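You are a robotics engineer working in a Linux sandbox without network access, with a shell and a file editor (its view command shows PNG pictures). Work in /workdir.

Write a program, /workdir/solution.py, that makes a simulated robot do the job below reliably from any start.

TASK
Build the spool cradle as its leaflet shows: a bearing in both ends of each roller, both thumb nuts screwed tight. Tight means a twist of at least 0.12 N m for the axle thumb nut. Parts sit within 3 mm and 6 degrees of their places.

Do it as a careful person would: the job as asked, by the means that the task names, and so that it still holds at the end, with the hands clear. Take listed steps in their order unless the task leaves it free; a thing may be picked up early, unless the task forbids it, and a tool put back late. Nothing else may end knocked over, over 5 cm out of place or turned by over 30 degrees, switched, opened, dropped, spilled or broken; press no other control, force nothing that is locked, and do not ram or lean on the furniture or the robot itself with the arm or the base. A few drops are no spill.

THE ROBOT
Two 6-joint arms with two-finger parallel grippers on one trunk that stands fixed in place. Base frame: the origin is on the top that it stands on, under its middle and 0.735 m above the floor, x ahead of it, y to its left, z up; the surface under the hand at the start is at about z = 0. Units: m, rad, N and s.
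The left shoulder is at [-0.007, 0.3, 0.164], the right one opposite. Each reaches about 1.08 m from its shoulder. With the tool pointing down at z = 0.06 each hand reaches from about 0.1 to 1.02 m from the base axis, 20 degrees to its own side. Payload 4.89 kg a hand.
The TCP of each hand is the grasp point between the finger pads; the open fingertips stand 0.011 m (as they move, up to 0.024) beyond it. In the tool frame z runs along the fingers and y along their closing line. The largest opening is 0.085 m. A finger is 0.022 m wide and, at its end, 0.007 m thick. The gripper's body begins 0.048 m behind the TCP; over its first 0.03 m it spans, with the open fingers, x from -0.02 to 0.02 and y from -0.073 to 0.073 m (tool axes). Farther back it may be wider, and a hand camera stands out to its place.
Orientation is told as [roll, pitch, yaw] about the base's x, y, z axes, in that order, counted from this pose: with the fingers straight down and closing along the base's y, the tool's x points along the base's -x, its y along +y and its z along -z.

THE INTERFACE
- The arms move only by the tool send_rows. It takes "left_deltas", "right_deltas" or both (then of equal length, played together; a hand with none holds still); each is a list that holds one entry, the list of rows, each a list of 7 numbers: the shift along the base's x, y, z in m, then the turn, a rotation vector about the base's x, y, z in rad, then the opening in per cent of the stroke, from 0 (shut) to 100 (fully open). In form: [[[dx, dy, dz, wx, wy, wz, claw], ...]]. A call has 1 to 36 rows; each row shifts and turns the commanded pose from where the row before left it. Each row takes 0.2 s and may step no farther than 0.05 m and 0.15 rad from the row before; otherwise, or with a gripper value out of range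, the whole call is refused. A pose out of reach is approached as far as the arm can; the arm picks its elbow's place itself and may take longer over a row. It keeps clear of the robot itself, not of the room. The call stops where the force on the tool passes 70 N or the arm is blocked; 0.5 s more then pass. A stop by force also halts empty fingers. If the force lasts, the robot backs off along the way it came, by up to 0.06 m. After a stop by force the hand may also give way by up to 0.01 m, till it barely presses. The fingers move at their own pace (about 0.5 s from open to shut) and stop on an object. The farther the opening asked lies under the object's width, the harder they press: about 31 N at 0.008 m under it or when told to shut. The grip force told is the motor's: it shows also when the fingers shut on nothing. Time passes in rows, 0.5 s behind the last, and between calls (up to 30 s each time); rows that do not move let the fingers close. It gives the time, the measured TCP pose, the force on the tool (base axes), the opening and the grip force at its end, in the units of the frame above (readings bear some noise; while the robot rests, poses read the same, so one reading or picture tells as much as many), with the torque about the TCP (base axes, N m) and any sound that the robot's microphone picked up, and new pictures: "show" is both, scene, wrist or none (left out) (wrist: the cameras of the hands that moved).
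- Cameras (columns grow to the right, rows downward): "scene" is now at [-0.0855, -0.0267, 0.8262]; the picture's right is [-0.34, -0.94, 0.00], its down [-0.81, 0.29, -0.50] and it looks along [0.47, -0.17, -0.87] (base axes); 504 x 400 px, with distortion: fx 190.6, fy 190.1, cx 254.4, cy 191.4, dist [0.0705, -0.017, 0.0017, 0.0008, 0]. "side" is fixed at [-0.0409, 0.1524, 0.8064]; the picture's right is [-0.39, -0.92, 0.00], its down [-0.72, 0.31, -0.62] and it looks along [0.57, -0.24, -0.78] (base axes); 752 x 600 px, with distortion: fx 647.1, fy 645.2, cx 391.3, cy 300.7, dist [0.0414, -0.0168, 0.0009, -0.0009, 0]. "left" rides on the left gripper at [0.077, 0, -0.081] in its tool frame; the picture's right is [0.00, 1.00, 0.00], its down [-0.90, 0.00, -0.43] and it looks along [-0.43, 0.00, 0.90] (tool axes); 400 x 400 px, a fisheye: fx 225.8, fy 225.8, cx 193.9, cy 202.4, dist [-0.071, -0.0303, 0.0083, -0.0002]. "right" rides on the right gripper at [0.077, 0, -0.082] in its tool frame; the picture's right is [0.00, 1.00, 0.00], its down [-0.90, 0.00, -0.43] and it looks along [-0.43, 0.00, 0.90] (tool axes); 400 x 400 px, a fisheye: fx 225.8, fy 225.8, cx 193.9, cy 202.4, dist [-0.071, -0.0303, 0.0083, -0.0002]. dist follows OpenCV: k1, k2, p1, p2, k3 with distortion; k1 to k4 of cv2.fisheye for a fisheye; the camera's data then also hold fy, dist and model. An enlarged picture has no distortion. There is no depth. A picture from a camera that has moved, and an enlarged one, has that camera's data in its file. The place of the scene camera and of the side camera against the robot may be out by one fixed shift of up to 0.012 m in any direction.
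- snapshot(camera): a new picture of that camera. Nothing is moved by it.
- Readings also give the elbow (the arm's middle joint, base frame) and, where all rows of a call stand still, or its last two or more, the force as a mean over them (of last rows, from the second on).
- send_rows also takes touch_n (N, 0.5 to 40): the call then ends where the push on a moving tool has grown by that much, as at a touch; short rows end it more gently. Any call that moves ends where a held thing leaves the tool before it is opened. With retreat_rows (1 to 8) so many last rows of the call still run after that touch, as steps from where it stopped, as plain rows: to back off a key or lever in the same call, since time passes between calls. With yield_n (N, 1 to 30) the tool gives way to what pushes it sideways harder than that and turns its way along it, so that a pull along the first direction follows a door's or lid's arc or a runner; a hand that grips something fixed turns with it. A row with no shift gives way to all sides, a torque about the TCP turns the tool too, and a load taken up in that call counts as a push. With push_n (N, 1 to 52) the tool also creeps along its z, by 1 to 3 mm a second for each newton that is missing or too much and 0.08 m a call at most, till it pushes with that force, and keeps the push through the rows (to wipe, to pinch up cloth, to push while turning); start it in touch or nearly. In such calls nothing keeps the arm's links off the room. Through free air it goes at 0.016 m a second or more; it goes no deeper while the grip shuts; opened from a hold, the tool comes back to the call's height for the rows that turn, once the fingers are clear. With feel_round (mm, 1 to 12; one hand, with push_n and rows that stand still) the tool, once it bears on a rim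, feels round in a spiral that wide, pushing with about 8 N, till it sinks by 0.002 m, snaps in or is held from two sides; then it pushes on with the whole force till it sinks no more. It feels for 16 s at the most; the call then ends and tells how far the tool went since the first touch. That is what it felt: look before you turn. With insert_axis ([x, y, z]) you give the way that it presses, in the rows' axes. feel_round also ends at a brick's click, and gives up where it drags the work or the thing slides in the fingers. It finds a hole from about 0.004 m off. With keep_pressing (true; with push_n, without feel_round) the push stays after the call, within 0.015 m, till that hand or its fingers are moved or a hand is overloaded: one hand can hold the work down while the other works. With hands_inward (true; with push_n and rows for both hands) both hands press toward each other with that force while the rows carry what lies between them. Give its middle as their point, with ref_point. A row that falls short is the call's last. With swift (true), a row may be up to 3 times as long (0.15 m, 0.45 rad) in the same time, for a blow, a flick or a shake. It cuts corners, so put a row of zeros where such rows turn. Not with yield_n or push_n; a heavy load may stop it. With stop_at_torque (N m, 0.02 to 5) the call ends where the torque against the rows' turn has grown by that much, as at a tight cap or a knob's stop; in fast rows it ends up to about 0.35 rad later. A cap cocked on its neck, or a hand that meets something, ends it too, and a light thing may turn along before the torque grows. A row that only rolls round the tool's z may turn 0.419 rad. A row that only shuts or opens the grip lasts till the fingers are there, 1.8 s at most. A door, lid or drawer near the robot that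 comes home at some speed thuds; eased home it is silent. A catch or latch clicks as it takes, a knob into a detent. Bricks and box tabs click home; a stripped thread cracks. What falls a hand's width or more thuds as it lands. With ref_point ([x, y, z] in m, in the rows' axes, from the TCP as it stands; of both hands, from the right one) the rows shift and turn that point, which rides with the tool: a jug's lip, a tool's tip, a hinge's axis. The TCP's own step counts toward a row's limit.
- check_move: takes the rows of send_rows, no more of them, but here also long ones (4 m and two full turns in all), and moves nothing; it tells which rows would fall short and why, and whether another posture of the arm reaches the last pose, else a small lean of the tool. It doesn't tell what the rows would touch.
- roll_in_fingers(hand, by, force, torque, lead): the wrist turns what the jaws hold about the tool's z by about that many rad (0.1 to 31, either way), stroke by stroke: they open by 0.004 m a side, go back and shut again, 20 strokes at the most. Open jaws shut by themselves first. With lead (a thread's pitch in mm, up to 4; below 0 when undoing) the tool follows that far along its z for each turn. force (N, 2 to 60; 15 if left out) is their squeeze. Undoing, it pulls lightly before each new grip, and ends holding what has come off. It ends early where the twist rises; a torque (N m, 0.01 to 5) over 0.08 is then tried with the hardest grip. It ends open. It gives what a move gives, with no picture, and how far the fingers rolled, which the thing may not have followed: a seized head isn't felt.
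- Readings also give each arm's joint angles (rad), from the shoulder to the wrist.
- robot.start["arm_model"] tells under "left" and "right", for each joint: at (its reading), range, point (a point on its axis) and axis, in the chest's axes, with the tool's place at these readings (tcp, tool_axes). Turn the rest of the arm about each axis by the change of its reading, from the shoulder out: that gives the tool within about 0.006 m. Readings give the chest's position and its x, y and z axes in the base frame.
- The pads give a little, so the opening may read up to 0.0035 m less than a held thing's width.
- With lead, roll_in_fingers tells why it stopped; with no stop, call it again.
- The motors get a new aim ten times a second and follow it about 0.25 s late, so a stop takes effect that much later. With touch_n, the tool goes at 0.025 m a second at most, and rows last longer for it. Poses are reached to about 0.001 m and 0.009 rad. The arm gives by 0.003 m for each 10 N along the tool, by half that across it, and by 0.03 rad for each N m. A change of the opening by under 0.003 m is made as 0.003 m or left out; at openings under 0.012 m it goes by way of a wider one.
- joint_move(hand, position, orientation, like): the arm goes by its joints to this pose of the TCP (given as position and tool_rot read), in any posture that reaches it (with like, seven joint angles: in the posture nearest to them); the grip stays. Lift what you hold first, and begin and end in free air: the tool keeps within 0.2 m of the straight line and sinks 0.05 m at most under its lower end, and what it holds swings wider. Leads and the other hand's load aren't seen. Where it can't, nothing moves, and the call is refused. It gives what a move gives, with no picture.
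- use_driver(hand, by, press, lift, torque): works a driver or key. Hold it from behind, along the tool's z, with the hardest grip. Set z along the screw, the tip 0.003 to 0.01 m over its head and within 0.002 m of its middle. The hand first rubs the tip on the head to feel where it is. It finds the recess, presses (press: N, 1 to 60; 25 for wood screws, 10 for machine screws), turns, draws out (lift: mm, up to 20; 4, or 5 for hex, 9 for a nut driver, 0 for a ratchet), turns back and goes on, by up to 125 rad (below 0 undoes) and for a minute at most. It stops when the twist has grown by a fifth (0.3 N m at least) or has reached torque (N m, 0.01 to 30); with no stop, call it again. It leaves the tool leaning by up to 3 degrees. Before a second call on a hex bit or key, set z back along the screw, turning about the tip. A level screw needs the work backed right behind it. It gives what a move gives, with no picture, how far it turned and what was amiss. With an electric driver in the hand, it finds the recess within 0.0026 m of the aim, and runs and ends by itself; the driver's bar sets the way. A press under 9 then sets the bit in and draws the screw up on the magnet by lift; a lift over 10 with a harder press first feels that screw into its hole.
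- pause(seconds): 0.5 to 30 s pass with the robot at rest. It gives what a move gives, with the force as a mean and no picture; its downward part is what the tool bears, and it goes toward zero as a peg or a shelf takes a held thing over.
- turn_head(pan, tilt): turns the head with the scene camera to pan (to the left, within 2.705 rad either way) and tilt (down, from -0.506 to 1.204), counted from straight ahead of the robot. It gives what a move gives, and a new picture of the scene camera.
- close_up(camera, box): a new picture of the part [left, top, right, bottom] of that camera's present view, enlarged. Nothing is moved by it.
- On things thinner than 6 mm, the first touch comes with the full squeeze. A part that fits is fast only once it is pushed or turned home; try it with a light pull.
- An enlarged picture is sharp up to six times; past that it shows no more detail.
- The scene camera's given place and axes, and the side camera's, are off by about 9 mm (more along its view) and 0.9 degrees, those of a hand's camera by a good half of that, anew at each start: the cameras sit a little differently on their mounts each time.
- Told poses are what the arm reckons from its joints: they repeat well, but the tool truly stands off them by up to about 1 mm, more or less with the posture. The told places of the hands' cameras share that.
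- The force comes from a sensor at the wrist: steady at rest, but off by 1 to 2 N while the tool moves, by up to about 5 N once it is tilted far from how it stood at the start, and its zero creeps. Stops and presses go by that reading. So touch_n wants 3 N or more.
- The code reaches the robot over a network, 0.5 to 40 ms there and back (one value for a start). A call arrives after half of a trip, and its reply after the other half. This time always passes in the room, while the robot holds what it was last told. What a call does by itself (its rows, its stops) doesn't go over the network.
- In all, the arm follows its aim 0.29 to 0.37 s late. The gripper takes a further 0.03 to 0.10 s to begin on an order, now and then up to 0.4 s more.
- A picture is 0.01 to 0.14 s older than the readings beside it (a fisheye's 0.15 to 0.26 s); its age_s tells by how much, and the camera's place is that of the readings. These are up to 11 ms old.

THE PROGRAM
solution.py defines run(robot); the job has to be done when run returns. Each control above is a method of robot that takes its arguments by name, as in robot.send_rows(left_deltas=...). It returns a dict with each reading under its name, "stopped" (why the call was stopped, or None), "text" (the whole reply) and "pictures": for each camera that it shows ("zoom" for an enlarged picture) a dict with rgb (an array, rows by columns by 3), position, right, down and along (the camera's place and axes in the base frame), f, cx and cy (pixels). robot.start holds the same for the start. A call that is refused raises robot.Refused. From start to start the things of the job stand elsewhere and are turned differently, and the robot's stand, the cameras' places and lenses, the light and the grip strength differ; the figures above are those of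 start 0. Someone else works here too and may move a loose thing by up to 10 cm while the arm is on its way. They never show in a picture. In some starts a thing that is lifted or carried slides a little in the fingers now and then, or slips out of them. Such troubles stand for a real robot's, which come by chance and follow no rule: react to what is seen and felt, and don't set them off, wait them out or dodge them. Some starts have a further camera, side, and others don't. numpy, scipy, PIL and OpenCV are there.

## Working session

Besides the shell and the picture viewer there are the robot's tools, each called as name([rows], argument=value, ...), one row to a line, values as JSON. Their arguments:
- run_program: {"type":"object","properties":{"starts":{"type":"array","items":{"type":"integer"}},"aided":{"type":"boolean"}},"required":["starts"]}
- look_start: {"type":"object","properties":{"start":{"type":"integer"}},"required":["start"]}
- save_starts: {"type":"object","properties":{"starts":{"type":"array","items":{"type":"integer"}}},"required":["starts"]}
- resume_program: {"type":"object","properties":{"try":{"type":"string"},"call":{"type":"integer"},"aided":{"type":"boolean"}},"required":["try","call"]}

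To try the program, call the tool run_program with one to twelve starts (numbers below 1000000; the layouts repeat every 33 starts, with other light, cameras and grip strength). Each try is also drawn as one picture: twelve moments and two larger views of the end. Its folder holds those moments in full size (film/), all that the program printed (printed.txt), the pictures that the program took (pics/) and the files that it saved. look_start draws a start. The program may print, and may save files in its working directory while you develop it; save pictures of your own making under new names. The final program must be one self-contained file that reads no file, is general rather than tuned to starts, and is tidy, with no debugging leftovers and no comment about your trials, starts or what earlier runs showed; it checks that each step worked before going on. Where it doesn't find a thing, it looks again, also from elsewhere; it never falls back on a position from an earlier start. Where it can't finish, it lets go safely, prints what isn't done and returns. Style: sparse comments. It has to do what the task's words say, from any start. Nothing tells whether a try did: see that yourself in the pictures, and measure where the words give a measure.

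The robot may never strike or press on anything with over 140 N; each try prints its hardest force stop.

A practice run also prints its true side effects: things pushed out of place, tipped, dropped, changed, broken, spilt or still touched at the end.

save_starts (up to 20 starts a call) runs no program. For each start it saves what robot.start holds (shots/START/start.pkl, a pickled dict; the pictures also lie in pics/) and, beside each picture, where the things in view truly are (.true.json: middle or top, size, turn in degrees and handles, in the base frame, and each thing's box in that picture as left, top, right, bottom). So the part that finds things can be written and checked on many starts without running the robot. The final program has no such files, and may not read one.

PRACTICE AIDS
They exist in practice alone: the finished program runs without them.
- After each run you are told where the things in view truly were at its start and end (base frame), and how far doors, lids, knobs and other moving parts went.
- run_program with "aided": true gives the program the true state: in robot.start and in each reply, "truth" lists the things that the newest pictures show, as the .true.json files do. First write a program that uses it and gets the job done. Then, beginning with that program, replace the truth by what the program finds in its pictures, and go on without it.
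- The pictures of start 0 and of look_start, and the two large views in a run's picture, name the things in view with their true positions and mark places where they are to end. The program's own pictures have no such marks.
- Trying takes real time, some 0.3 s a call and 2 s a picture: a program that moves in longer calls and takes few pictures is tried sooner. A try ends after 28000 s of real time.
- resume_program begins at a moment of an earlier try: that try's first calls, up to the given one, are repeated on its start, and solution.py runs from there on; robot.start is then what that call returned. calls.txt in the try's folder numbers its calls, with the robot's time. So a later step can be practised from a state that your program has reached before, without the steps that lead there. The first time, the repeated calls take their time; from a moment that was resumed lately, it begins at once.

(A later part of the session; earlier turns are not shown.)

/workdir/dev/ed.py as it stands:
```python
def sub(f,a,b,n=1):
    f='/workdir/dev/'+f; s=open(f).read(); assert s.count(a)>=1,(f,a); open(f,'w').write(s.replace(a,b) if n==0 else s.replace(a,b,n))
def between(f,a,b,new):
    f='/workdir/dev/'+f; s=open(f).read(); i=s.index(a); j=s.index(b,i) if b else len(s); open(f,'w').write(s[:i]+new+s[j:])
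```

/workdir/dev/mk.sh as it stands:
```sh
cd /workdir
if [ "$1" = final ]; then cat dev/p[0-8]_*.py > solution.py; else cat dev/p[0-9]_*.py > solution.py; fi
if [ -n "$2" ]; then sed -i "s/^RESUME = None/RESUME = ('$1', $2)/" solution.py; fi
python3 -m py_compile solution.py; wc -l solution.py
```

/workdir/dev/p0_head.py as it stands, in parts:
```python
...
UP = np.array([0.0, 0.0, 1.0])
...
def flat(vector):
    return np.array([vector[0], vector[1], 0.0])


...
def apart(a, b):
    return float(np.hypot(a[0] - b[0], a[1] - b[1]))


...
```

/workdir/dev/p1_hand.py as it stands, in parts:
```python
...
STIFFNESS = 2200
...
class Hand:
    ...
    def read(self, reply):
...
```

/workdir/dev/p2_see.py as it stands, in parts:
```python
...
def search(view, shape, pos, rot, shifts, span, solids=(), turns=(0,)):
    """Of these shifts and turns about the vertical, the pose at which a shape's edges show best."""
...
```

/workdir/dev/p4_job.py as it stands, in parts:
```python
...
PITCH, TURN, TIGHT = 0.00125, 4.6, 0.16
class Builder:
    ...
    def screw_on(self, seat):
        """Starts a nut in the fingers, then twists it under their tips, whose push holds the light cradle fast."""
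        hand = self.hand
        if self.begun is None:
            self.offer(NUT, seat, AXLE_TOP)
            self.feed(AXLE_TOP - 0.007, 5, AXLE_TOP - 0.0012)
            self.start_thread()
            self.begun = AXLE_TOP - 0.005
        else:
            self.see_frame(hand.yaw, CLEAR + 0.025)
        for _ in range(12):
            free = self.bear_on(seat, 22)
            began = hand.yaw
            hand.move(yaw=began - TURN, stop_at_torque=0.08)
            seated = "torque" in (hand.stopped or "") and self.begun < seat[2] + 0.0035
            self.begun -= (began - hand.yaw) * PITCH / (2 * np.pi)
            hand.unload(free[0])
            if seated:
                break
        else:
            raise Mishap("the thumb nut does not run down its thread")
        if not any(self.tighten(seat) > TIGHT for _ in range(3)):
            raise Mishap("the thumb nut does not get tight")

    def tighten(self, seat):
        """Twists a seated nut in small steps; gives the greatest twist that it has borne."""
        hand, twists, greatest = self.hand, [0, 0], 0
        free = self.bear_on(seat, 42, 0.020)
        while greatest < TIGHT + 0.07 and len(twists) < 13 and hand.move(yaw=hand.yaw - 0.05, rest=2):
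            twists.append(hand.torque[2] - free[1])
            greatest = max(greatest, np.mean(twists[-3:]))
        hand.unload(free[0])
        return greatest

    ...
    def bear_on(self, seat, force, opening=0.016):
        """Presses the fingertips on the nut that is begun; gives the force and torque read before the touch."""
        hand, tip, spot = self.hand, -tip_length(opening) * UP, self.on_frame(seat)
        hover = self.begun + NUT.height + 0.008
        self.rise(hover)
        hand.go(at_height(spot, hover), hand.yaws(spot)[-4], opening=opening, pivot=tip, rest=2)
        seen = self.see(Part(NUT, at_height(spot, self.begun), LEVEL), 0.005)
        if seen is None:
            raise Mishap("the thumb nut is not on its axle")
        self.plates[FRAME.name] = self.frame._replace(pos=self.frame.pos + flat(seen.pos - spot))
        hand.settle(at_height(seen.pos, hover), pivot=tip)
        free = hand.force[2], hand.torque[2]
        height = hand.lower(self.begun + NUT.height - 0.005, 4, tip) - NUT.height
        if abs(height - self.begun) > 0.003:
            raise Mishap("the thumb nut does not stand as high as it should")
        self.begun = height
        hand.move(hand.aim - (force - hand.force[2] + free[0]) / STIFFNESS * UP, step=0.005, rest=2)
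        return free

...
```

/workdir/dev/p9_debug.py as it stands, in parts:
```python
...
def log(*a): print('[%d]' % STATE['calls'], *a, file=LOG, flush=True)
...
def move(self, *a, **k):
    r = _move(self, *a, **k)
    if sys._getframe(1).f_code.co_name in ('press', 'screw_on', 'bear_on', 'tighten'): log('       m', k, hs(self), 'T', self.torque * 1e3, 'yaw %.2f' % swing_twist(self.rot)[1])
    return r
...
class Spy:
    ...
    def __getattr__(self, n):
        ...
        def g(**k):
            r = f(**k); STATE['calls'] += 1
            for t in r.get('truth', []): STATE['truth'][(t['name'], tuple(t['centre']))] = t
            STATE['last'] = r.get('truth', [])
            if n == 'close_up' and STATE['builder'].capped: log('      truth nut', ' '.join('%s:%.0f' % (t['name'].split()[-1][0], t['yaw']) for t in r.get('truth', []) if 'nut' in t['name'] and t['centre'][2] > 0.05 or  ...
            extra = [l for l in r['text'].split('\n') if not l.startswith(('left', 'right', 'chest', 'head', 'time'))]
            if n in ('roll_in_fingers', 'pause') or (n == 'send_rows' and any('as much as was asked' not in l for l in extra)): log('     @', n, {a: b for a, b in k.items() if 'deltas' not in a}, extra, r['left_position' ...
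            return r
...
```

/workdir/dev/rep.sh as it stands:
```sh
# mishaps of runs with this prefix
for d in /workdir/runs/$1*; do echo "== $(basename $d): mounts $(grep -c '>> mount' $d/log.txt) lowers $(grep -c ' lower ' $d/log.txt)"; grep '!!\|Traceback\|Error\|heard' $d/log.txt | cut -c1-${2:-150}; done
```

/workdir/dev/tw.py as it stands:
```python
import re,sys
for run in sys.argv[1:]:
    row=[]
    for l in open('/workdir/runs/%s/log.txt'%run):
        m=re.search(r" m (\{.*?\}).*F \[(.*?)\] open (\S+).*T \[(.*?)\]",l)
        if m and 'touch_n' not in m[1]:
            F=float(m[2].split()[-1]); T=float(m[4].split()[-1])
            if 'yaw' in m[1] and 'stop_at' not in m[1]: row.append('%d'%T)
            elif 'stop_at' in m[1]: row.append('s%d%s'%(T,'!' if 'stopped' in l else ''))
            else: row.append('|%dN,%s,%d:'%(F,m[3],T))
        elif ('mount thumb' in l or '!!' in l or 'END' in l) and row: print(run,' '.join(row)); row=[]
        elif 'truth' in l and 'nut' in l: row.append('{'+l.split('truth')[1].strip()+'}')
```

```bash
cd /workdir; python3 dev/tw.py 027_start3; sh dev/rep.sh 027; grep 'END' runs/027_start3/log.txt | cut -c280-500
```

```text
027_start3 {nut f:-20 c:-21} {nut f:-20 c:-21} {nut f:-20 c:-21 n:115} {nut f:-20 c:-21 n:115} {nut f:-22 c:-22 n:-171} |17N,16.0,-30: s40 {nut f:-27 c:-27 n:-74} |19N,16.3,0: s40 {nut f:-30 c:-30 n:22} |17N,16.0,0: s20 {nut f:-31 c:-31 n:119} |17N,16.0,-20: s30 {nut f:-32 c:-32 n:-144} |18N,16.0,0: s30 {nut f:-33 c:-33 n:-48} |17N,16.0,-10: s-10! {nut f:-33 c:-33 n:115} |35N,20.5,-20: 140 160 200 190 200 200 210 230 190 230 210
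027_start3 {nut f:-35 c:-35 n:100} {nut f:-35 c:-35 n:100} {nut f:-35 c:-35 n:100 n:118} {nut f:-35 c:-35 n:100 n:118} {nut f:-37 c:-37 n:98 n:-167} |19N,16.3,30: s0 {nut f:-37 c:-37 n:98 n:-70} |19N,16.3,-10: s20 {nut f:-37 c:-37 n:98 n:27} |20N,16.0,0: s30 {nut f:-37 c:-37 n:98 n:124} |19N,16.3,10: s10 {nut f:-37 c:-37 n:98 n:-140} |21N,16.3,20: s20 {nut f:-37 c:-37 n:98 n:-43} |19N,16.3,0: s0! {nut f:-37 c:-37 n:98 n:135} |38N,22.7,40: 100 130 150 170 190 170 180 0
== 027_start3: mounts 2 lowers 18
/0 cheek[ 493 -177   95]/2 nut[ 534 -195  107]/0 nut[ 465 -142  107]/0 rack[643 -24  11]/0 leaflet[ 498 -403  133]/0
```

```bash
cd /workdir; cat > /tmp/a.py <<'E'
import re,sys,numpy as np
np.set_printoptions(precision=2,suppress=True)
for run in sys.argv[1:]:
    L=open('/workdir/runs/%s/log.txt'%run).read().split('\n'); rows=[]
    g=lambda l,k:np.array(re.search(k+r' \[(.*?)\]',l)[1].split(),float)
    for a,b,c in zip(L,L[1:],L[2:]+['']):
        if ' lower ' in a and "m {'step': 0.005" in b and 'stop_at' in c and ' m ' in c:
            p=g(a,'pos'); u=(p-[0,300,0])[:2]; r=np.linalg.norm(u); u/=r; R=np.array([u,[-u[1],u[0]]])
            rows.append([r,*R@(g(b,'pos')-p)[:2],*R@(g(b,'F')-g(a,'F'))[:2],g(b,'F')[2],*R@(g(c,'pos')-p)[:2],*R@(g(b,'aim')-p)[:2],(g(b,'aim')-p)[2]])
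    rows=np.array(rows); print(run,rows[:5].mean(0),rows[-4:].mean(0))
E
python3 /tmp/a.py 026_start0 026_start4 027_start3
```

```text
026_start0 [579.93   0.59   0.03  -3.52  -0.04  19.82   1.07   0.54  -0.34   0.05
  -9.34] [655.85   0.55  -0.08  -2.13   1.06  18.38   1.15   0.08  -0.44  -0.06
  -9.45]
026_start4 [770.21   0.41   0.12  -2.43   0.76  17.62   1.    -0.36  -0.26  -0.25
  -9.48] [690.65   1.14   0.35  -1.05   1.01  18.2    1.88   0.63   0.13   0.2
  -9.5 ]
027_start3 [711.38   0.74   0.29  -2.31   0.92  18.12   1.79   0.68  -0.17   0.36
  -9.54] [633.63   0.43   0.1   -3.75   0.74  20.2    0.9    0.79  -0.44  -0.01
  -9.62]
```

```bash
cd /workdir; python3 - <<'E'
import sys; sys.path.insert(0,'/workdir/dev')
from ed import *
f='p4_job.py'
sub(f,"""        hand.move(hand.aim - (force - hand.force[2] + free[0]) / STIFFNESS * UP, step=0.005, rest=2)
""","""        # The arm bends outward under a push, which would drag the cradle along.
        way = UP + 0.15 * flat(spot - hand.shoulder) / apart(spot, hand.shoulder)
        hand.move(hand.aim - (force - hand.force[2] + free[0]) / STIFFNESS * way, step=0.005, rest=2)
""")
sub(f,"""        if not any(self.tighten(seat) > TIGHT for _ in range(3)):
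""","""        twists = [self.tighten(seat)]
        while max(twists) < TIGHT + 0.04 and len(twists) < 3:
            twists.append(self.tighten(seat))
        if max(twists) < TIGHT:
""")
sub(f,"self.bear_on(seat, 42, 0.020)","self.bear_on(seat, 42, 0.018)")
f='p9_debug.py'
between(f,"            if n == 'close_up' and","            extra =","")
E
sh dev/mk.sh
```

```text
1197 solution.py
```

run_program(starts=[2,5,6,7,8,9,10,11], aided=true)

```text
start 2: the program ran to its end; ended at 950 s after 492 calls; force stops 0; side effects: none; picture: runs/028_start2/film.png
truly, at the start (base frame, m): cradle frame middle [0.449, -0.113, 0.055], turned 10.0 degrees; sealed roller bearing middle [0.633, -0.066, 0.015], turned 162.0 degrees; sealed roller bearing middle [0.593, -0.053, 0.015], turned 162.0 degrees; sealed roller bearing middle [0.62, -0.106, 0.015], turned 162.0 degrees; sealed roller bearing middle [0.58, -0.093, 0.015], turned 162.0 degrees; flanged roller middle [0.174, -0.041, 0.036], turned 10.0 degrees; axle spacer middle [0.529, 0.042, 0.004], turned -58.0 degrees; brace bar middle [0.603, -0.159, 0.051], turned 162.0 degrees; flanged roller middle [0.309, -0.113, 0.036], turned -123.0 degrees; axle spacer middle [0.306, -0.182, 0.004], turned -169.0 degrees; brace bar middle [0.563, -0.147, 0.051], turned 162.0 degrees; cradle cheek middle [0.422, 0.009, 0.004], turned -73.0 degrees; axle thumb nut middle [0.318, -0.025, 0.007], turned -89.0 degrees; axle thumb nut middle [0.339, 0.025, 0.007], turned -11.0 degrees; spool cradle leaflet middle [0.522, -0.384, 0.133], turned -164.0 degrees; square fan middle [0.85, -0.245, 0.005], turned 175.0 degrees
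truly, at the end (base frame, m): cradle frame middle [0.447, -0.109, 0.055], turned 1.0 degrees; sealed roller bearing middle [0.403, -0.099, 0.079], turned -162.0 degrees; sealed roller bearing middle [0.491, -0.098, 0.08], turned 115.0 degrees; sealed roller bearing middle [0.403, -0.099, 0.015], turned -161.0 degrees; sealed roller bearing middle [0.491, -0.098, 0.015], turned 119.0 degrees; flanged roller middle [0.403, -0.099, 0.047], turned 120.0 degrees; axle spacer middle [0.404, -0.099, 0.087], turned -39.0 degrees; brace bar middle [0.433, -0.124, 0.054], turned 70.0 degrees; flanged roller middle [0.491, -0.098, 0.047], turned -164.0 degrees; axle spacer middle [0.491, -0.097, 0.087], turned 172.0 degrees; brace bar middle [0.463, -0.123, 0.054], turned 29.0 degrees; cradle cheek middle [0.447, -0.109, 0.095], turned 1.0 degrees; axle thumb nut middle [0.491, -0.098, 0.107], turned -107.0 degrees; axle thumb nut middle [0.403, -0.099, 0.107], turned -62.0 degrees; bearing rack middle [0.598, -0.106, 0.011], turned 162.0 degrees; spool cradle leaflet middle [0.522, -0.384, 0.133], turned -164.0 degrees

start 5: the program ran to its end; ended at 984 s after 489 calls; force stops 0; side effects: none; picture: runs/028_start5/film.png
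truly, at the start (base frame, m): cradle frame middle [0.326, -0.176, 0.055], turned 170.0 degrees; sealed roller bearing middle [0.646, 0.008, 0.015], turned 152.0 degrees; sealed roller bearing middle [0.609, 0.028, 0.015], turned 152.0 degrees; sealed roller bearing middle [0.627, -0.029, 0.015], turned 152.0 degrees; sealed roller bearing middle [0.59, -0.009, 0.015], turned 152.0 degrees; flanged roller middle [0.511, -0.191, 0.036], turned 161.0 degrees; axle spacer middle [0.265, 0.054, 0.004], turned 109.0 degrees; brace bar middle [0.601, -0.078, 0.051], turned 152.0 degrees; flanged roller middle [0.251, -0.094, 0.036], turned 35.0 degrees; axle spacer middle [0.166, 0.035, 0.004], turned -111.0 degrees; brace bar middle [0.563, -0.059, 0.051], turned 152.0 degrees; cradle cheek middle [0.42, -0.005, 0.004], turned 21.0 degrees; axle thumb nut middle [0.247, -0.005, 0.007], turned 15.0 degrees; axle thumb nut middle [0.176, -0.1, 0.007], turned -13.0 degrees; spool cradle leaflet middle [0.427, -0.42, 0.133], turned 164.0 degrees; bearing rack middle [0.605, -0.025, 0.011], turned 152.0 degrees
truly, at the end (base frame, m): cradle frame middle [0.324, -0.172, 0.055], turned 157.0 degrees; sealed roller bearing middle [0.361, -0.198, 0.079], turned 142.0 degrees; sealed roller bearing middle [0.28, -0.164, 0.079], turned 90.0 degrees; sealed roller bearing middle [0.361, -0.198, 0.015], turned 130.0 degrees; sealed roller bearing middle [0.28, -0.164, 0.015], turned 93.0 degrees; flanged roller middle [0.361, -0.199, 0.047], turned 169.0 degrees; axle spacer middle [0.279, -0.164, 0.087], turned 63.0 degrees; brace bar middle [0.344, -0.164, 0.054], turned -157.0 degrees; flanged roller middle [0.28, -0.164, 0.047], turned -40.0 degrees; axle spacer middle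 [0.36, -0.198, 0.087], turned -19.0 degrees; brace bar middle [0.316, -0.152, 0.054], turned 13.0 degrees; cradle cheek middle [0.324, -0.172, 0.094], turned 157.0 degrees; axle thumb nut middle [0.28, -0.164, 0.107], turned 8.0 degrees; axle thumb nut middle [0.361, -0.198, 0.107], turned -29.0 degrees; spool cradle leaflet middle [0.427, -0.42, 0.133], turned 164.0 degrees; bearing rack middle [0.605, -0.025, 0.011], turned 152.0 degrees

start 6: the program ran to its end; ended at 1028 s after 556 calls; force stops 0; side effects: none; picture: runs/028_start6/film.png
truly, at the start (base frame, m): cradle frame middle [0.449, -0.193, 0.055], turned -101.0 degrees; sealed roller bearing middle [0.634, -0.094, 0.015], turned -167.0 degrees; sealed roller bearing middle [0.593, -0.103, 0.015], turned -167.0 degrees; sealed roller bearing middle [0.643, -0.135, 0.015], turned -167.0 degrees; sealed roller bearing middle [0.602, -0.144, 0.015], turned -167.0 degrees; flanged roller middle [0.233, -0.193, 0.036], turned -120.0 degrees; axle spacer middle [0.531, -0.217, 0.004], turned 3.0 degrees; brace bar middle [0.656, -0.189, 0.051], turned -167.0 degrees; flanged roller middle [0.172, -0.04, 0.036], turned -86.0 degrees; axle spacer middle [0.357, -0.085, 0.004], turned 80.0 degrees; brace bar middle [0.615, -0.199, 0.051], turned -167.0 degrees; cradle cheek middle [0.454, -0.04, 0.004], turned -140.0 degrees; axle thumb nut middle [0.253, 0.01, 0.007], turned 109.0 degrees; axle thumb nut middle [0.439, 0.071, 0.007], turned -126.0 degrees; spool cradle leaflet middle [0.545, -0.411, 0.133], turned -179.0 degrees; bearing rack middle [0.624, -0.146, 0.011], turned -167.0 degrees
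truly, at the end (base frame, m): cradle frame middle [0.456, -0.199, 0.055], turned -109.0 degrees; sealed roller bearing middle [0.48, -0.16, 0.08], turned 166.0 degrees; sealed roller bearing middle [0.451, -0.244, 0.079], turned -146.0 degrees; sealed roller bearing middle [0.479, -0.16, 0.015], turned 145.0 degrees; sealed roller bearing middle [0.452, -0.244, 0.015], turned -144.0 degrees; flanged roller middle [0.452, -0.244, 0.047], turned -100.0 degrees; axle spacer middle [0.48, -0.16, 0.087], turned 84.0 degrees; brace bar middle [0.447, -0.18, 0.054], turned 174.0 degrees; flanged roller middle [0.479, -0.16, 0.047], turned -65.0 degrees; axle spacer middle [0.452, -0.244, 0.087], turned 98.0 degrees; brace bar middle [0.437, -0.208, 0.054], turned -96.0 degrees; cradle cheek middle [0.456, -0.199, 0.094], turned -109.0 degrees; axle thumb nut middle [0.451, -0.244, 0.107], turned 101.0 degrees; axle thumb nut middle [0.479, -0.16, 0.107], turned -121.0 degrees; spool cradle leaflet middle [0.545, -0.411, 0.133], turned -179.0 degrees; bearing rack middle [0.624, -0.146, 0.011], turned -167.0 degrees
Not done: the frame is not to be seen

start 7: the program ran to its end; ended at 965 s after 502 calls; force stops 0; side effects: none; picture: runs/028_start7/film.png
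truly, at the start (base frame, m): cradle frame middle [0.421, -0.166, 0.055], turned 46.0 degrees; sealed roller bearing middle [0.655, 0.014, 0.015], turned -176.0 degrees; sealed roller bearing middle [0.613, 0.012, 0.015], turned -176.0 degrees; sealed roller bearing middle [0.658, -0.027, 0.015], turned -176.0 degrees; sealed roller bearing middle [0.616, -0.03, 0.015], turned -176.0 degrees; flanged roller middle [0.177, -0.176, 0.036], turned 151.0 degrees; axle spacer middle [0.274, -0.028, 0.004], turned -130.0 degrees; brace bar middle [0.662, -0.083, 0.051], turned -176.0 degrees; flanged roller middle [0.496, -0.054, 0.036], turned -115.0 degrees; axle spacer middle [0.341, 0.001, 0.004], turned 114.0 degrees; brace bar middle [0.62, -0.086, 0.051], turned -176.0 degrees; cradle cheek middle [0.504, 0.021, 0.004], turned -3.0 degrees; axle thumb nut middle [0.241, -0.164, 0.007], turned -163.0 degrees; axle thumb nut middle [0.345, -0.044, 0.007], turned -28.0 degrees; spool cradle leaflet middle [0.392, -0.406, 0.133], turned 163.0 degrees; bearing rack middle [0.637, -0.036, 0.011], turned -176.0 degrees
truly, at the end (base frame, m): cradle frame middle [0.427, -0.169, 0.055], turned 40.0 degrees; sealed roller bearing middle [0.387, -0.19, 0.079], turned 133.0 degrees; sealed roller bearing middle [0.454, -0.134, 0.08], turned -138.0 degrees; sealed roller bearing middle [0.387, -0.19, 0.015], turned 110.0 degrees; sealed roller bearing middle [0.454, -0.134, 0.015], turned -137.0 degrees; flanged roller middle [0.454, -0.134, 0.047], turned -146.0 degrees; axle spacer middle [0.454, -0.133, 0.087], turned -132.0 degrees; brace bar middle [0.425, -0.19, 0.054], turned 129.0 degrees; flanged roller middle [0.387, -0.19, 0.047], turned 165.0 degrees;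 axle spacer middle [0.386, -0.19, 0.087], turned 38.0 degrees; brace bar middle [0.448, -0.171, 0.054], turned -122.0 degrees; cradle cheek middle [0.427, -0.169, 0.095], turned 40.0 degrees; axle thumb nut middle [0.386, -0.19, 0.107], turned -171.0 degrees; axle thumb nut middle [0.454, -0.133, 0.107], turned -31.0 degrees; spool cradle leaflet middle [0.392, -0.406, 0.133], turned 163.0 degrees; bearing rack middle [0.637, -0.036, 0.011], turned -176.0 degrees

start 8: the program ran to its end; ended at 970 s after 497 calls; force stops 0; side effects: none; picture: runs/028_start8/film.png
truly, at the start (base frame, m): cradle frame middle [0.499, -0.093, 0.055], turned 105.0 degrees; sealed roller bearing middle [0.7, -0.062, 0.015], turned 147.0 degrees; sealed roller bearing middle [0.665, -0.039, 0.015], turned 147.0 degrees; sealed roller bearing middle [0.677, -0.097, 0.015], turned 147.0 degrees; sealed roller bearing middle [0.642, -0.074, 0.015], turned 147.0 degrees; flanged roller middle [0.241, -0.126, 0.036], turned -41.0 degrees; axle spacer middle [0.56, 0.055, 0.004], turned 169.0 degrees; brace bar middle [0.647, -0.144, 0.051], turned 147.0 degrees; flanged roller middle [0.207, 0.002, 0.036], turned -98.0 degrees; axle spacer middle [0.483, 0.073, 0.004], turned 143.0 degrees; brace bar middle [0.612, -0.121, 0.051], turned 147.0 degrees; cradle cheek middle [0.37, -0.033, 0.004], turned -104.0 degrees; axle thumb nut middle [0.232, -0.201, 0.007], turned -105.0 degrees; axle thumb nut middle [0.342, 0.106, 0.007], turned -172.0 degrees; spool cradle leaflet middle [0.535, -0.357, 0.133], turned -168.0 degrees; bearing rack middle [0.656, -0.091, 0.011], turned 147.0 degrees
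truly, at the end (base frame, m): cradle frame middle [0.511, -0.102, 0.055], turned 93.0 degrees; sealed roller bearing middle [0.503, -0.147, 0.079], turned 151.0 degrees; sealed roller bearing middle [0.499, -0.059, 0.08], turned 141.0 degrees; sealed roller bearing middle [0.503, -0.147, 0.014], turned 154.0 degrees; sealed roller bearing middle [0.499, -0.059, 0.015], turned 143.0 degrees; flanged roller middle [0.499, -0.059, 0.047], turned -15.0 degrees; axle spacer middle [0.498, -0.059, 0.087], turned -174.0 degrees; brace bar middle [0.526, -0.116, 0.054], turned 148.0 degrees; flanged roller middle [0.503, -0.147, 0.047], turned -131.0 degrees; axle spacer middle [0.503, -0.147, 0.087], turned 143.0 degrees; brace bar middle [0.525, -0.087, 0.054], turned 131.0 degrees; cradle cheek middle [0.511, -0.102, 0.094], turned 93.0 degrees; axle thumb nut middle [0.499, -0.059, 0.107], turned -90.0 degrees; axle thumb nut middle [0.503, -0.147, 0.107], turned -177.0 degrees; spool cradle leaflet middle [0.535, -0.357, 0.133], turned -168.0 degrees; bearing rack middle [0.655, -0.091, 0.011], turned 147.0 degrees

start 9: the program ran to its end; ended at 958 s after 479 calls; force stops 0; side effects: none; picture: runs/028_start9/film.png
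truly, at the start (base frame, m): cradle frame middle [0.4, -0.108, 0.055], turned 1.0 degrees; sealed roller bearing middle [0.604, -0.02, 0.015], turned -159.0 degrees; sealed roller bearing middle [0.564, -0.035, 0.015], turned -159.0 degrees; sealed roller bearing middle [0.619, -0.059, 0.015], turned -159.0 degrees; sealed roller bearing middle [0.58, -0.074, 0.015], turned -159.0 degrees; flanged roller middle [0.316, -0.237, 0.036], turned 76.0 degrees; axle spacer middle [0.473, -0.031, 0.004], turned -78.0 degrees; brace bar middle [0.639, -0.111, 0.051], turned -159.0 degrees; flanged roller middle [0.188, -0.23, 0.036], turned -79.0 degrees; axle spacer middle [0.168, 0.04, 0.004], turned 3.0 degrees; brace bar middle [0.6, -0.126, 0.051], turned -159.0 degrees; cradle cheek middle [0.359, 0.004, 0.004], turned -178.0 degrees; axle thumb nut middle [0.492, -0.213, 0.007], turned 44.0 degrees; axle thumb nut middle [0.251, -0.066, 0.007], turned -126.0 degrees; spool cradle leaflet middle [0.501, -0.397, 0.133], turned 178.0 degrees; square fan middle [0.85, -0.245, 0.005], turned 175.0 degrees
truly, at the end (base frame, m): cradle frame middle [0.395, -0.108, 0.055], turned -1.0 degrees; sealed roller bearing middle [0.351, -0.097, 0.08], turned -151.0 degrees; sealed roller bearing middle [0.439, -0.1, 0.08], turned -157.0 degrees; sealed roller bearing middle [0.351, -0.097, 0.015], turned -128.0 degrees; sealed roller bearing middle [0.439, -0.1, 0.015], turned 166.0 degrees; flanged roller middle [0.351, -0.098, 0.047], turned 112.0 degrees; axle spacer middle [0.351, -0.097, 0.087], turned 180.0 degrees; brace bar middle [0.38, -0.123, 0.054], turned -70.0 degrees; flanged roller middle [0.439, -0.1, 0.047], turned -117.0 degrees; axle spacer middle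 [0.439, -0.099, 0.087], turned 68.0 degrees; brace bar middle [0.41, -0.124, 0.054], turned -156.0 degrees; cradle cheek middle [0.395, -0.108, 0.095], turned -1.0 degrees; axle thumb nut middle [0.351, -0.097, 0.107], turned 55.0 degrees; axle thumb nut middle [0.439, -0.099, 0.107], turned -116.0 degrees; bearing rack middle [0.602, -0.073, 0.011], turned -159.0 degrees; spool cradle leaflet middle [0.501, -0.397, 0.133], turned 178.0 degrees

start 10: the program ran to its end; ended at 531 s after 326 calls; force stops 0; side effects: cr roller0 is still touched; picture: runs/028_start10/film.png
truly, at the start (base frame, m): cradle frame middle [0.379, -0.089, 0.055], turned 0.0 degrees; sealed roller bearing middle [0.629, -0.074, 0.015], turned -166.0 degrees; sealed roller bearing middle [0.588, -0.085, 0.015], turned -166.0 degrees; sealed roller bearing middle [0.639, -0.115, 0.015], turned -166.0 degrees; sealed roller bearing middle [0.599, -0.125, 0.015], turned -166.0 degrees; flanged roller middle [0.418, -0.187, 0.036], turned 93.0 degrees; axle spacer middle [0.598, -0.007, 0.004], turned 141.0 degrees; brace bar middle [0.653, -0.169, 0.051], turned -166.0 degrees; flanged roller middle [0.184, -0.068, 0.036], turned 27.0 degrees; axle spacer middle [0.254, -0.036, 0.004], turned 34.0 degrees; brace bar middle [0.612, -0.18, 0.051], turned -166.0 degrees; cradle cheek middle [0.407, -0.006, 0.004], turned -178.0 degrees; axle thumb nut middle [0.301, -0.156, 0.007], turned -158.0 degrees; axle thumb nut middle [0.307, 0.05, 0.007], turned -92.0 degrees; spool cradle leaflet middle [0.458, -0.419, 0.133], turned -176.0 degrees; bearing rack middle [0.621, -0.127, 0.011], turned -166.0 degrees
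truly, at the end (base frame, m): cradle frame middle [0.386, -0.092, 0.055], turned 0.0 degrees; sealed roller bearing middle [0.342, -0.082, 0.08], turned -130.0 degrees; sealed roller bearing middle [0.43, -0.082, 0.08], turned -159.0 degrees; sealed roller bearing middle [0.342, -0.082, 0.015], turned -150.0 degrees; sealed roller bearing middle [0.43, -0.082, 0.015], turned -157.0 degrees; flanged roller middle [0.43, -0.083, 0.047], turned 54.0 degrees; axle spacer middle [0.342, -0.082, 0.087], turned 178.0 degrees; brace bar middle [0.371, -0.107, 0.054], turned -80.0 degrees; flanged roller middle [0.342, -0.082, 0.047], turned 66.0 degrees; axle spacer middle [0.43, -0.082, 0.087], turned 7.0 degrees; brace bar middle [0.401, -0.107, 0.054], turned -159.0 degrees; cradle cheek middle [0.407, -0.006, 0.004], turned -178.0 degrees; axle thumb nut middle [0.301, -0.156, 0.007], turned -158.0 degrees; axle thumb nut middle [0.307, 0.05, 0.007], turned -92.0 degrees; bearing rack middle [0.621, -0.127, 0.011], turned -166.0 degrees; green grease pot middle [0.055, 0.085, 0.03], turned 90.0 degrees
Not done: the fingers met something beside the cheek

start 11: the program ran to its end; ended at 1095 s after 572 calls; force stops 0; side effects: none; picture: runs/028_start11/film.png
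truly, at the start (base frame, m): cradle frame middle [0.386, -0.152, 0.055], turned 54.0 degrees; sealed roller bearing middle [0.688, -0.136, 0.015], turned 164.0 degrees; sealed roller bearing middle [0.648, -0.124, 0.015], turned 164.0 degrees; sealed roller bearing middle [0.677, -0.176, 0.015], turned 164.0 degrees; sealed roller bearing middle [0.636, -0.165, 0.015], turned 164.0 degrees; flanged roller middle [0.266, 0.05, 0.036], turned -143.0 degrees; axle spacer middle [0.265, -0.038, 0.004], turned 92.0 degrees; brace bar middle [0.661, -0.23, 0.051], turned 164.0 degrees; flanged roller middle [0.238, -0.168, 0.036], turned -113.0 degrees; axle spacer middle [0.246, -0.112, 0.004], turned 46.0 degrees; brace bar middle [0.621, -0.218, 0.051], turned 164.0 degrees; cradle cheek middle [0.385, 0.045, 0.004], turned 11.0 degrees; axle thumb nut middle [0.518, -0.154, 0.007], turned -97.0 degrees; axle thumb nut middle [0.161, -0.04, 0.007], turned -51.0 degrees; bearing rack middle [0.654, -0.177, 0.011], turned 164.0 degrees; square fan middle [0.85, -0.245, 0.005], turned 175.0 degrees
truly, at the end (base frame, m): cradle frame middle [0.397, -0.167, 0.055], turned 44.0 degrees; sealed roller bearing middle [0.358, -0.19, 0.08], turned 88.0 degrees; sealed roller bearing middle [0.422, -0.13, 0.079], turned 136.0 degrees; sealed roller bearing middle [0.358, -0.19, 0.015], turned 92.0 degrees; sealed roller bearing middle [0.422, -0.13, 0.014], turned 145.0 degrees; flanged roller middle [0.358, -0.19, 0.047], turned 129.0 degrees; axle spacer middle [0.422, -0.129, 0.087], turned 149.0 degrees; brace bar middle [0.396, -0.188, 0.054], turned 121.0 degrees; flanged roller middle [0.422, -0.129, 0.047], turned -114.0 degrees; axle spacer middle [0.358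, -0.19, 0.087], turned -22.0 degrees; brace bar middle [0.418, -0.168, 0.054], turned 80.0 degrees; cradle cheek middle [0.397, -0.167, 0.095], turned 44.0 degrees; axle thumb nut middle [0.422, -0.129, 0.107], turned -29.0 degrees; axle thumb nut middle [0.358, -0.19, 0.107], turned 37.0 degrees; spool cradle leaflet middle [0.372, -0.415, 0.133], turned -171.0 degrees; bearing rack middle [0.654, -0.177, 0.011], turned 164.0 degrees
```

```bash
cd /workdir; sh dev/rep.sh 028 140; python3 dev/tw.py 028_start{2,5,6,7,8,9,11} | sed 's/|[0-9]*N,[0-9.]*,-*[0-9]*: s-*[0-9]* //g; s/028_start//'; grep -h 'END' runs/028_start*/log.txt | grep -o 'cheek\[[^/]*/[0-9]*' | tr '\n' ' '
```

```text
== 028_start10: mounts 14 lowers 24
[262] !! the spacer did not go into its place pos [341.4 -81.8 116.8] aim [341.  -81.7 116.8] F [-0.4  0.4 -0.2] open 12.5 stopped in row
[289] !! the fingers met something beside the cheek pos [407.6  -5.3  54.2] aim [406.9  -5.5  54.2] F [-0.1  1.7  0.7] open 68.3 stopped in 
[307] !! the fingers met something beside the cheek pos [407.3  -5.6  53.9] aim [406.9  -5.4  53.9] F [-0.6  1.1  1.6] open 68.3 stopped in 
[325] !! the fingers met something beside the cheek pos [407.   -5.1  53.9] aim [406.9  -5.4  53.9] F [-0.4  1.3  0.1] open 68.3 stopped in 
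== 028_start11: mounts 15 lowers 43
[113] !! the bearing did not go home pos [ 413.8 -108.3  101.4] aim [ 413.8 -108.3  101.4] F [-1.3 -1.2 -1. ] open 12.9 
[284] !! the spacer is not between the fingers pos [265.7 -38.1  24.8] aim [265.4 -38.2  25. ] F [ 0.  -0.5 -0.6] open 25.7 
== 028_start2: mounts 13 lowers 40
== 028_start5: mounts 13 lowers 41
== 028_start6: mounts 15 lowers 44
[159] !! the roller is not between the fingers pos [172.3 -40.   80.4] aim [172.5 -39.8  80.3] F [ 0.1 -0.1  0.1] open 50.3 
[524] !! the thumb nut does not get tight pos [ 478.3 -160.4  141.9] aim [ 478.3 -160.4  141.9] F [0.5 0.1 0. ] open 18.7 
[540] !! the frame is not where it was pos [ 432.  -351.7  152.3] aim [ 432. -351.  153.] F [0.7 0.3 0.6] open 18.7 
[555] !! the frame is not to be seen pos [ 553.3 -240.5  249.5] aim [ 553.9 -240.3  250. ] F [0.2 0.3 0.5] open 18.7 
== 028_start7: mounts 13 lowers 40
== 028_start8: mounts 14 lowers 41
[266] !! the hand did not get through (stopped in row 4 (left hand): the held thing left the tool; the commanded pose is now the measured on
== 028_start9: mounts 13 lowers 40
2 |19N,16.1,10: s0! |38N,16.5,30: 150 180 200 200 200 220 220 270
2 |19N,15.6,20: s-10! |39N,16.5,20: 140 130 190 210 290 20
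5 |20N,16.1,40: s20! |39N,16.8,30: 190 40 |39N,16.1,60: 230 240 250 320
5 |16N,16.1,40: s20! |36N,17.3,60: 230 240 270 250 320
6 |17N,16.0,-20: s-10! |17N,16.0,10: s10! |36N,16.3,10: 100 140 140 180 210 200 220
6 |18N,15.6,-10: s0! |35N,19.7,-20: 0 |37N,17.7,-20: -20 -30 10 |36N,15.6,60: 90 0
7 |18N,15.6,0: s-20! |37N,17.2,-10: 140 130 170 180 190 260 20
7 |18N,15.9,-10: s-30! |37N,17.6,0: 180 190 190 230 220 300
8 |19N,15.6,20: s-10! |39N,16.7,0: 180 210 200 200 280
8 |17N,16.1,10: s-30! |37N,14.7,20: 190 210 210 190 270
9 |19N,15.9,10: s0! |39N,16.8,-10: 150 170 210 230 200 0
9 |20N,15.6,10: s0! |41N,16.8,50: 160 210 230 200 330
11 |20N,16.5,30: s20! |37N,15.8,10: 160 210 200 40 200 290 40 |38N,19.5,40: 40 |36N,19.5,10: 20
11 |17N,16.5,30: s0! |37N,17.2,50: 120 140 170 210 200 290 320
cheek[407  -6   4]/0 cheek[ 397 -167   95]/2 cheek[ 447 -109   95]/3 cheek[ 324 -172   94]/3 cheek[ 456 -199   94]/3 cheek[ 427 -169   95]/3 cheek[ 511 -102   94]/3 cheek[ 395 -108   95]/3 
```

```bash
cd /workdir; cl() { sed 's/aim \[[^]]*\]//; s/np.float64//; s/  */ /g; s/(left hand)//; s/; the commanded pose is now the measured one//' | cut -c1-${1:-170}; }; sed -n '/^\[49[5-9]\]/,/\[540\] !!/p' runs/028_start6/log.txt | grep -v 'fit\|settle\|TRUTH' | cl | tail -32; echo; grep -h '@' runs/028_start*/log.txt | grep -o 'hand): [a-z ]*' | sort | uniq -c
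```

```text
[495] @ send_rows {'stop_at_torque': 0.08} ['stopped in row 26 : the torque grew by the amount asked'] [0.4785, -0.1607, 0.1379] [0.5, -0.2, 1.5] [0.04, 0.02, 0.0] 0.0156
[495] m {'yaw': (-3.498123398100331), 'stop_at_torque': 0.08} pos [ 478.5 -160.7 137.9] F [ 0.5 -0.2 1.5] open 15.6 stopped in row T [40. 20. 0.] yaw -2.10
[502] lower 0.1093 4 [ -0. -0. -23.7] -> 0.1141 pos [ 478.4 -162.2 137.8] F [0.4 0.3 1.3] open 18.7 stopped in row
[503] m {'step': 0.005, 'rest': 2} pos [ 477.5 -161.3 137.3] F [-2. 2.3 35.7] open 19.7 T [200. 440. -20.] yaw 1.10
[504] @ send_rows {} ['stopped in row 1 : the held thing left the tool'] [0.4774, -0.161, 0.1376] [0.5, 0.3, 2.1] [-0.05, 0.11, 0.0] 0.018
[504] m {'yaw': (1.0522089837920363), 'rest': 2} pos [ 477.4 -161. 137.6] F [0.5 0.3 2.1] open 18.0 stopped in row T [-50. 110. 0.] yaw 1.08
[510] lower 0.1091 4 [ -0. -0. -23.7] -> 0.1143 pos [ 478.7 -161.7 138. ] F [0.2 0.3 1.2] open 18.0 stopped in row
[511] m {'step': 0.005, 'rest': 2} pos [ 478.1 -161.1 137.6] F [-2.3 -1. 37. ] open 17.7 T [170. 400. -20.] yaw 1.10
[512] m {'yaw': (1.0520450006787518), 'rest': 2} pos [ 478. -161.1 137.8] F [ 0.3 0.1 34.8] open 15.6 T [250. 450. -20.] yaw 1.05
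[513] m {'yaw': (1.0020386648791484), 'rest': 2} pos [ 478.3 -161.2 137.3] F [-2.3 2.7 38. ] open 20.1 T [140. 260. -30.] yaw 1.01
[514] @ send_rows {} ['stopped in row 2 : the held thing left the tool'] [0.4783, -0.161, 0.1378] [0.2, 0.0, 1.6] [-0.04, 0.1, 0.01] 0.0184
[514] m {'yaw': (0.9520321985518343), 'rest': 2} pos [ 478.3 -161. 137.8] F [0.2 0. 1.6] open 18.4 stopped in row T [-40. 100. 10.] yaw 0.96
[520] lower 0.1093 4 [ -0. -0. -23.7] -> 0.1142 pos [ 479.3 -161.1 137.9] F [0.4 0.4 1. ] open 18.4 stopped in row
[521] m {'step': 0.005, 'rest': 2} pos [ 477.6 -160.2 137.6] F [-3.6 0.5 36.4] open 15.6 T [210. 630. 60.] yaw 1.10
[522] m {'yaw': (1.0520841635036762), 'rest': 2} pos [ 477.7 -160.2 137.4] F [-5.7 1.2 35.4] open 18.0 T [ 90. 280. 90.] yaw 1.05
[523] @ send_rows {} ['stopped in row 1 : the held thing left the tool'] [0.4781, -0.1605, 0.1379] [1.0, 0.2, 3.1] [-0.01, 0.23, 0.0] 0.016
[523] m {'yaw': (1.0020763030713995), 'rest': 2} pos [ 478.1 -160.5 137.9] F [1. 0.2 3.1] open 16.0 stopped in row T [-10. 230. 0.] yaw 1.02
[524] !! the thumb nut does not get tight pos [ 478.3 -160.4 141.9] F [0.5 0.1 0. ] open 18.7 
[524] >> recover 1
[538] scan 105
[538] survey [6] -> [6] (frame [ 432. -296. 0.] lean[-0. -0.] yaw-180.0) (rack [ 622. -144. 0.] lean[-0. -0.] yaw-168.0)roller[ 455. -243.] roller[ 480. -160.]
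[538] >> mount thumb nut [-44. 10. 99.]
[540] !! the frame is not where it was pos [ 432. -351.7 152.3] F [0.7 0.3 0.6] open 18.7 

     27 hand): the held thing left the tool
     15 hand): the torque grew by the amount asked
```

```bash
cd /workdir; cl() { sed 's/np.float64//; s/  */ /g; s/(left hand)//; s/; the commanded pose is now the measured one//' | cut -c1-${1:-190}; }; grep -B5 -A3 '\[262\] !!' runs/028_start10/log.txt | cl; sed -n '/^\[27[0-9]\] >> mount/,/\[289\] !!/p' runs/028_start10/log.txt | cl; echo; grep -B12 '\[113\] !!' runs/028_start11/log.txt | cl; echo;  grep -B6 '\[266\] !!' runs/028_start8/log.txt | cl; grep TRUTH runs/028_start8/log.txt | grep -o 'spacer[^/]*/[0-9]*'; grep TRUTH runs/028_start6/log.txt | head -1 | grep -o 'roller[^/]*/[0-9]*'; grep TRUTH runs/028_start11/log.txt | tail -1 | grep -o 'spacer[^/]*/[0-9]*'
```

```text
[260] fit 66 see_held moved [-0. -0. -0.] [-0. -0. -0.] support 0.74 ('hand [ -0.1 -0. -25.6] z 127.7', [([0.341, -0.081, 0.132], 0)])
[260] fit 67 see_held moved [-0.1 0.1 0.2] [ 0. -0. 0.] support 0.73 ('hand [ -0.2 -0. -25.5] z 127.8', [([0.341, -0.081, 0.132], 0)])
[260] see_held -> None (spacer [ -0.1 -0. -25.6] lean[0. 0.] yaw85.6) open 13.2
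[261] settle [341. -81.6 115. ] -1.0598 [-0. -0. -0.] [ -0.1 -0. -25.6] -> None pos [341.3 -81.5 140.7] aim [341. -81.7 140.6] F [-0.4 0.6 0.1] open 13.2 
[262] lower 0.0790 8 [ -0.1 -0. -25.6] -> 0.0912 pos [341.4 -81.8 116.8] aim [341. -81.7 116.8] F [-0.4 0.4 -0.2] open 12.5 stopped in row
[262] !! the spacer did not go into its place pos [341.4 -81.8 116.8] aim [341. -81.7 116.8] F [-0.4 0.4 -0.2] open 12.5 stopped in row
[262] >> recover 1
[276] TRUTH frame[385 -92 55]/0 bearing[341 -82 80]/0 bearing[429 -82 80]/0 bearing[341 -82 15]/0 bearing[429 -82 15]/0 roller[429 -82 47]/0 spacer[341 -82 229]/8 bar[ 370 -107 54]/0 roller[
[276] scan 68
[276] >> mount spacer [-44. 10. 83.]
[276] roomiest [340. -82. 108.6] .. 0.0220 [54] -> [-1.0608, 0.0190] 
[278] fit 69 fit_frame moved [ 0.8 -1.4 0. ] [ 0. 0. -0.1] support 0.98 
[278] fit 70 fit_frame moved [ 0.2 -0. 0. ] [ 0. 0. -0.] support 0.67 
[278] fit 71 fit_frame moved [-0.2 0. 0. ] [0. 0. 0.] support 1.00 
[278] see_frame -1.0608 0.1536 -> None (frame [385. -91.4 0. ] lean[0. 0.] yaw-0.1)
[280] fit 72 see_held moved [-0.6 1. 0.3] [7.2 4. 0.1] support 0.70 ('hand [ -1.2 -0. -24.5] z 128.9', [([0.341, -0.081, 0.132], 8)])
[280] fit 73 see_held moved [ 0.3 -0.4 -0.7] [-0.1 -0.4 -0. ] support 0.73 ('hand [ -0.7 -0. -25.2] z 128.2', [([0.341, -0.081, 0.132], 8)])
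[280] see_held -> None (spacer [ -1.2 -0. -24.5] lean[0. 8.2] yaw85.6) open 12.5
[281] settle [341. -81.4 115. ] -1.0608 [-125.6 -70.3 -0. ] [ -1.2 -0. -24.5] -> None pos [340.1 -79.1 140.2] aim [339.9 -79.4 139.4] F [ 0. 0.9 -0.1] open 12.5 
[282] lower 0.0790 8 [ -1.2 -0. -24.5] -> 0.0843 pos [340.3 -79.1 108.7] aim [339.9 -79.4 108.7] F [0.4 0.5 0.3] open 12.5 stopped in row
[285] >> mount cheek [ 0. 0. 91.]
[285] roomiest [406. -6. 20.5] [-3.1416, 0.0000] 0.0680 [45] -> [-3.1416, -0.0142] 
[287] fit 74 see moved [-0.3 0.5 0. ] [0. 0. 2.3] support 1.00 
[289] lower 0.0205 5 -> 0.0542 pos [407.6 -5.3 54.2] aim [406.9 -5.5 54.2] F [-0.1 1.7 0.7] open 68.3 stopped in row
[289] !! the fingers met something beside the cheek pos [407.6 -5.3 54.2] aim [406.9 -5.5 54.2] F [-0.1 1.7 0.7] open 68.3 stopped in row

[104] @ send_rows {'touch_n': 35.0} ['stopped in row 2 : the held thing left the tool'] [0.4043, -0.106, 0.0983] [-1.1, -0.9, 3.9] [0.15, -0.16, 0.03] 0.0132
[104] m {'step': 0.004, 'rest': 2, 'touch_n': 35.0} pos [ 404.3 -106. 98.3] aim [ 403.1 -105.7 98.3] F [-1.1 -0.9 3.9] open 13.2 stopped in row T [ 150. -160. 30.] yaw 1.60
[105] m {'step': 0.004, 'rest': 2, 'touch_n': 35.0} pos [ 405.3 -106. 98.6] aim [ 403.1 -105.7 98.6] F [-1.9 0.9 7.9] open 12.9 stopped in row T [ 90. -110. 30.] yaw 1.60
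[106] m {'step': 0.004, 'rest': 2, 'touch_n': 35.0} pos [ 408.5 -106.9 97.9] aim [ 403.1 -105.7 97.9] F [-3.2 1.2 11.1] open 13.5 stopped in row T [ 110. -100. 80.] yaw 1.59
[107] @ send_rows {'touch_n': 35.0} ['stopped in row 3 : the held thing left the tool'] [0.4103, -0.1076, 0.0976] [-2.0, -0.7, 4.9] [0.11, -0.17, 0.15] 0.0139
[107] m {'step': 0.004, 'rest': 2, 'touch_n': 35.0} pos [ 410.3 -107.6 97.6] aim [ 403.1 -105.7 97.6] F [-2. -0.7 4.9] open 13.9 stopped in row T [ 110. -170. 150.] yaw 1.59
[108] m {'step': 0.004, 'rest': 2, 'touch_n': 35.0} pos [ 413.8 -108.4 97.1] aim [ 403.1 -105.7 97.1] F [-3.5 0.6 9.2] open 14.5 stopped in row T [-150. 10. 90.] yaw 1.58
[109] m {'step': 0.004, 'rest': 2, 'touch_n': 35.0} pos [ 414.6 -108.8 98. ] aim [ 403.1 -105.7 98. ] F [-2.3 -0.9 6.8] open 15.2 stopped in row T [ 30. -40. 50.] yaw 1.58
[110] m {'step': 0.004, 'rest': 2, 'touch_n': 35.0} pos [ 414.2 -108.3 97.3] aim [ 403.1 -105.7 97.3] F [-1.3 -0.3 5.1] open 13.2 stopped in row T [ 90. -120. 60.] yaw 1.58
[111] m {'step': 0.004, 'rest': 2, 'touch_n': 35.0} pos [ 414.1 -108.4 97. ] aim [ 403.1 -105.7 97. ] F [-1.3 -0.2 5.2] open 13.2 stopped in row T [ 80. -130. 80.] yaw 1.58
[112] m {'step': 0.004, 'rest': 2, 'touch_n': 35.0} pos [ 413.9 -108.7 96.8] aim [ 403.1 -105.7 96.8] F [-1.1 -0.7 5.6] open 13.2 stopped in row T [ 80. -120. 80.] yaw 1.58
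[113] press [ 403.3 -110.9 18. ] [ 10. 0. -23.7] -> 0.0720 pos [ 413.8 -108.3 101.4] aim [ 413.8 -108.3 101.4] F [-1.3 -1.2 -1. ] open 12.9 
[113] !! the bearing did not go home pos [ 413.8 -108.3 101.4] aim [ 413.8 -108.3 101.4] F [-1.3 -1.2 -1. ] open 12.9 

[257] roomiest [368. -34. 20.5] [-1.8326, 1.3090] 0.0680 [48] -> [-1.8326, 0.0246] 
[259] fit 68 see moved [-0.2 -0.5 0. ] [0. 0. 0.4] support 1.00 
[261] lower 0.0205 5 -> 0.0206 pos [370.4 -34.3 20.6] aim [370.2 -33.3 20.9] F [-0.5 -0.1 -0.8] open 68.9 
[262] fit 69 see moved [0.6 0.6 0. ] [ 0. 0. -0.1] support 0.94 
[264] settle [370.4 -33.1 20.5] -> None pos [370.5 -33.2 20.7] aim [370.4 -33.1 20.5] F [-0.6 0.2 -0.8] open 68.9 
[266] @ send_rows {} ['stopped in row 4 : the held thing left the tool'] [0.3701, -0.033, 0.1492] [-1.2, 0.0, -0.1] [0.02, -0.17, 0.0] 0.0436
[266] !! the hand did not get through (stopped in row 4 : the held thing left the tool) pos [370.1 -33. 149.2] aim [370.1 -33. 149.2] F [-1.2 0. -0.1] open 43.6 stopped in row
spacer[481 -56  87]/1
spacer[ 503 -142   87]/0
roller[ 454 -241   47]/0
roller[173  17  36]/0
spacer[301   0   4]/0
spacer[ 246 -112    4]/0
```

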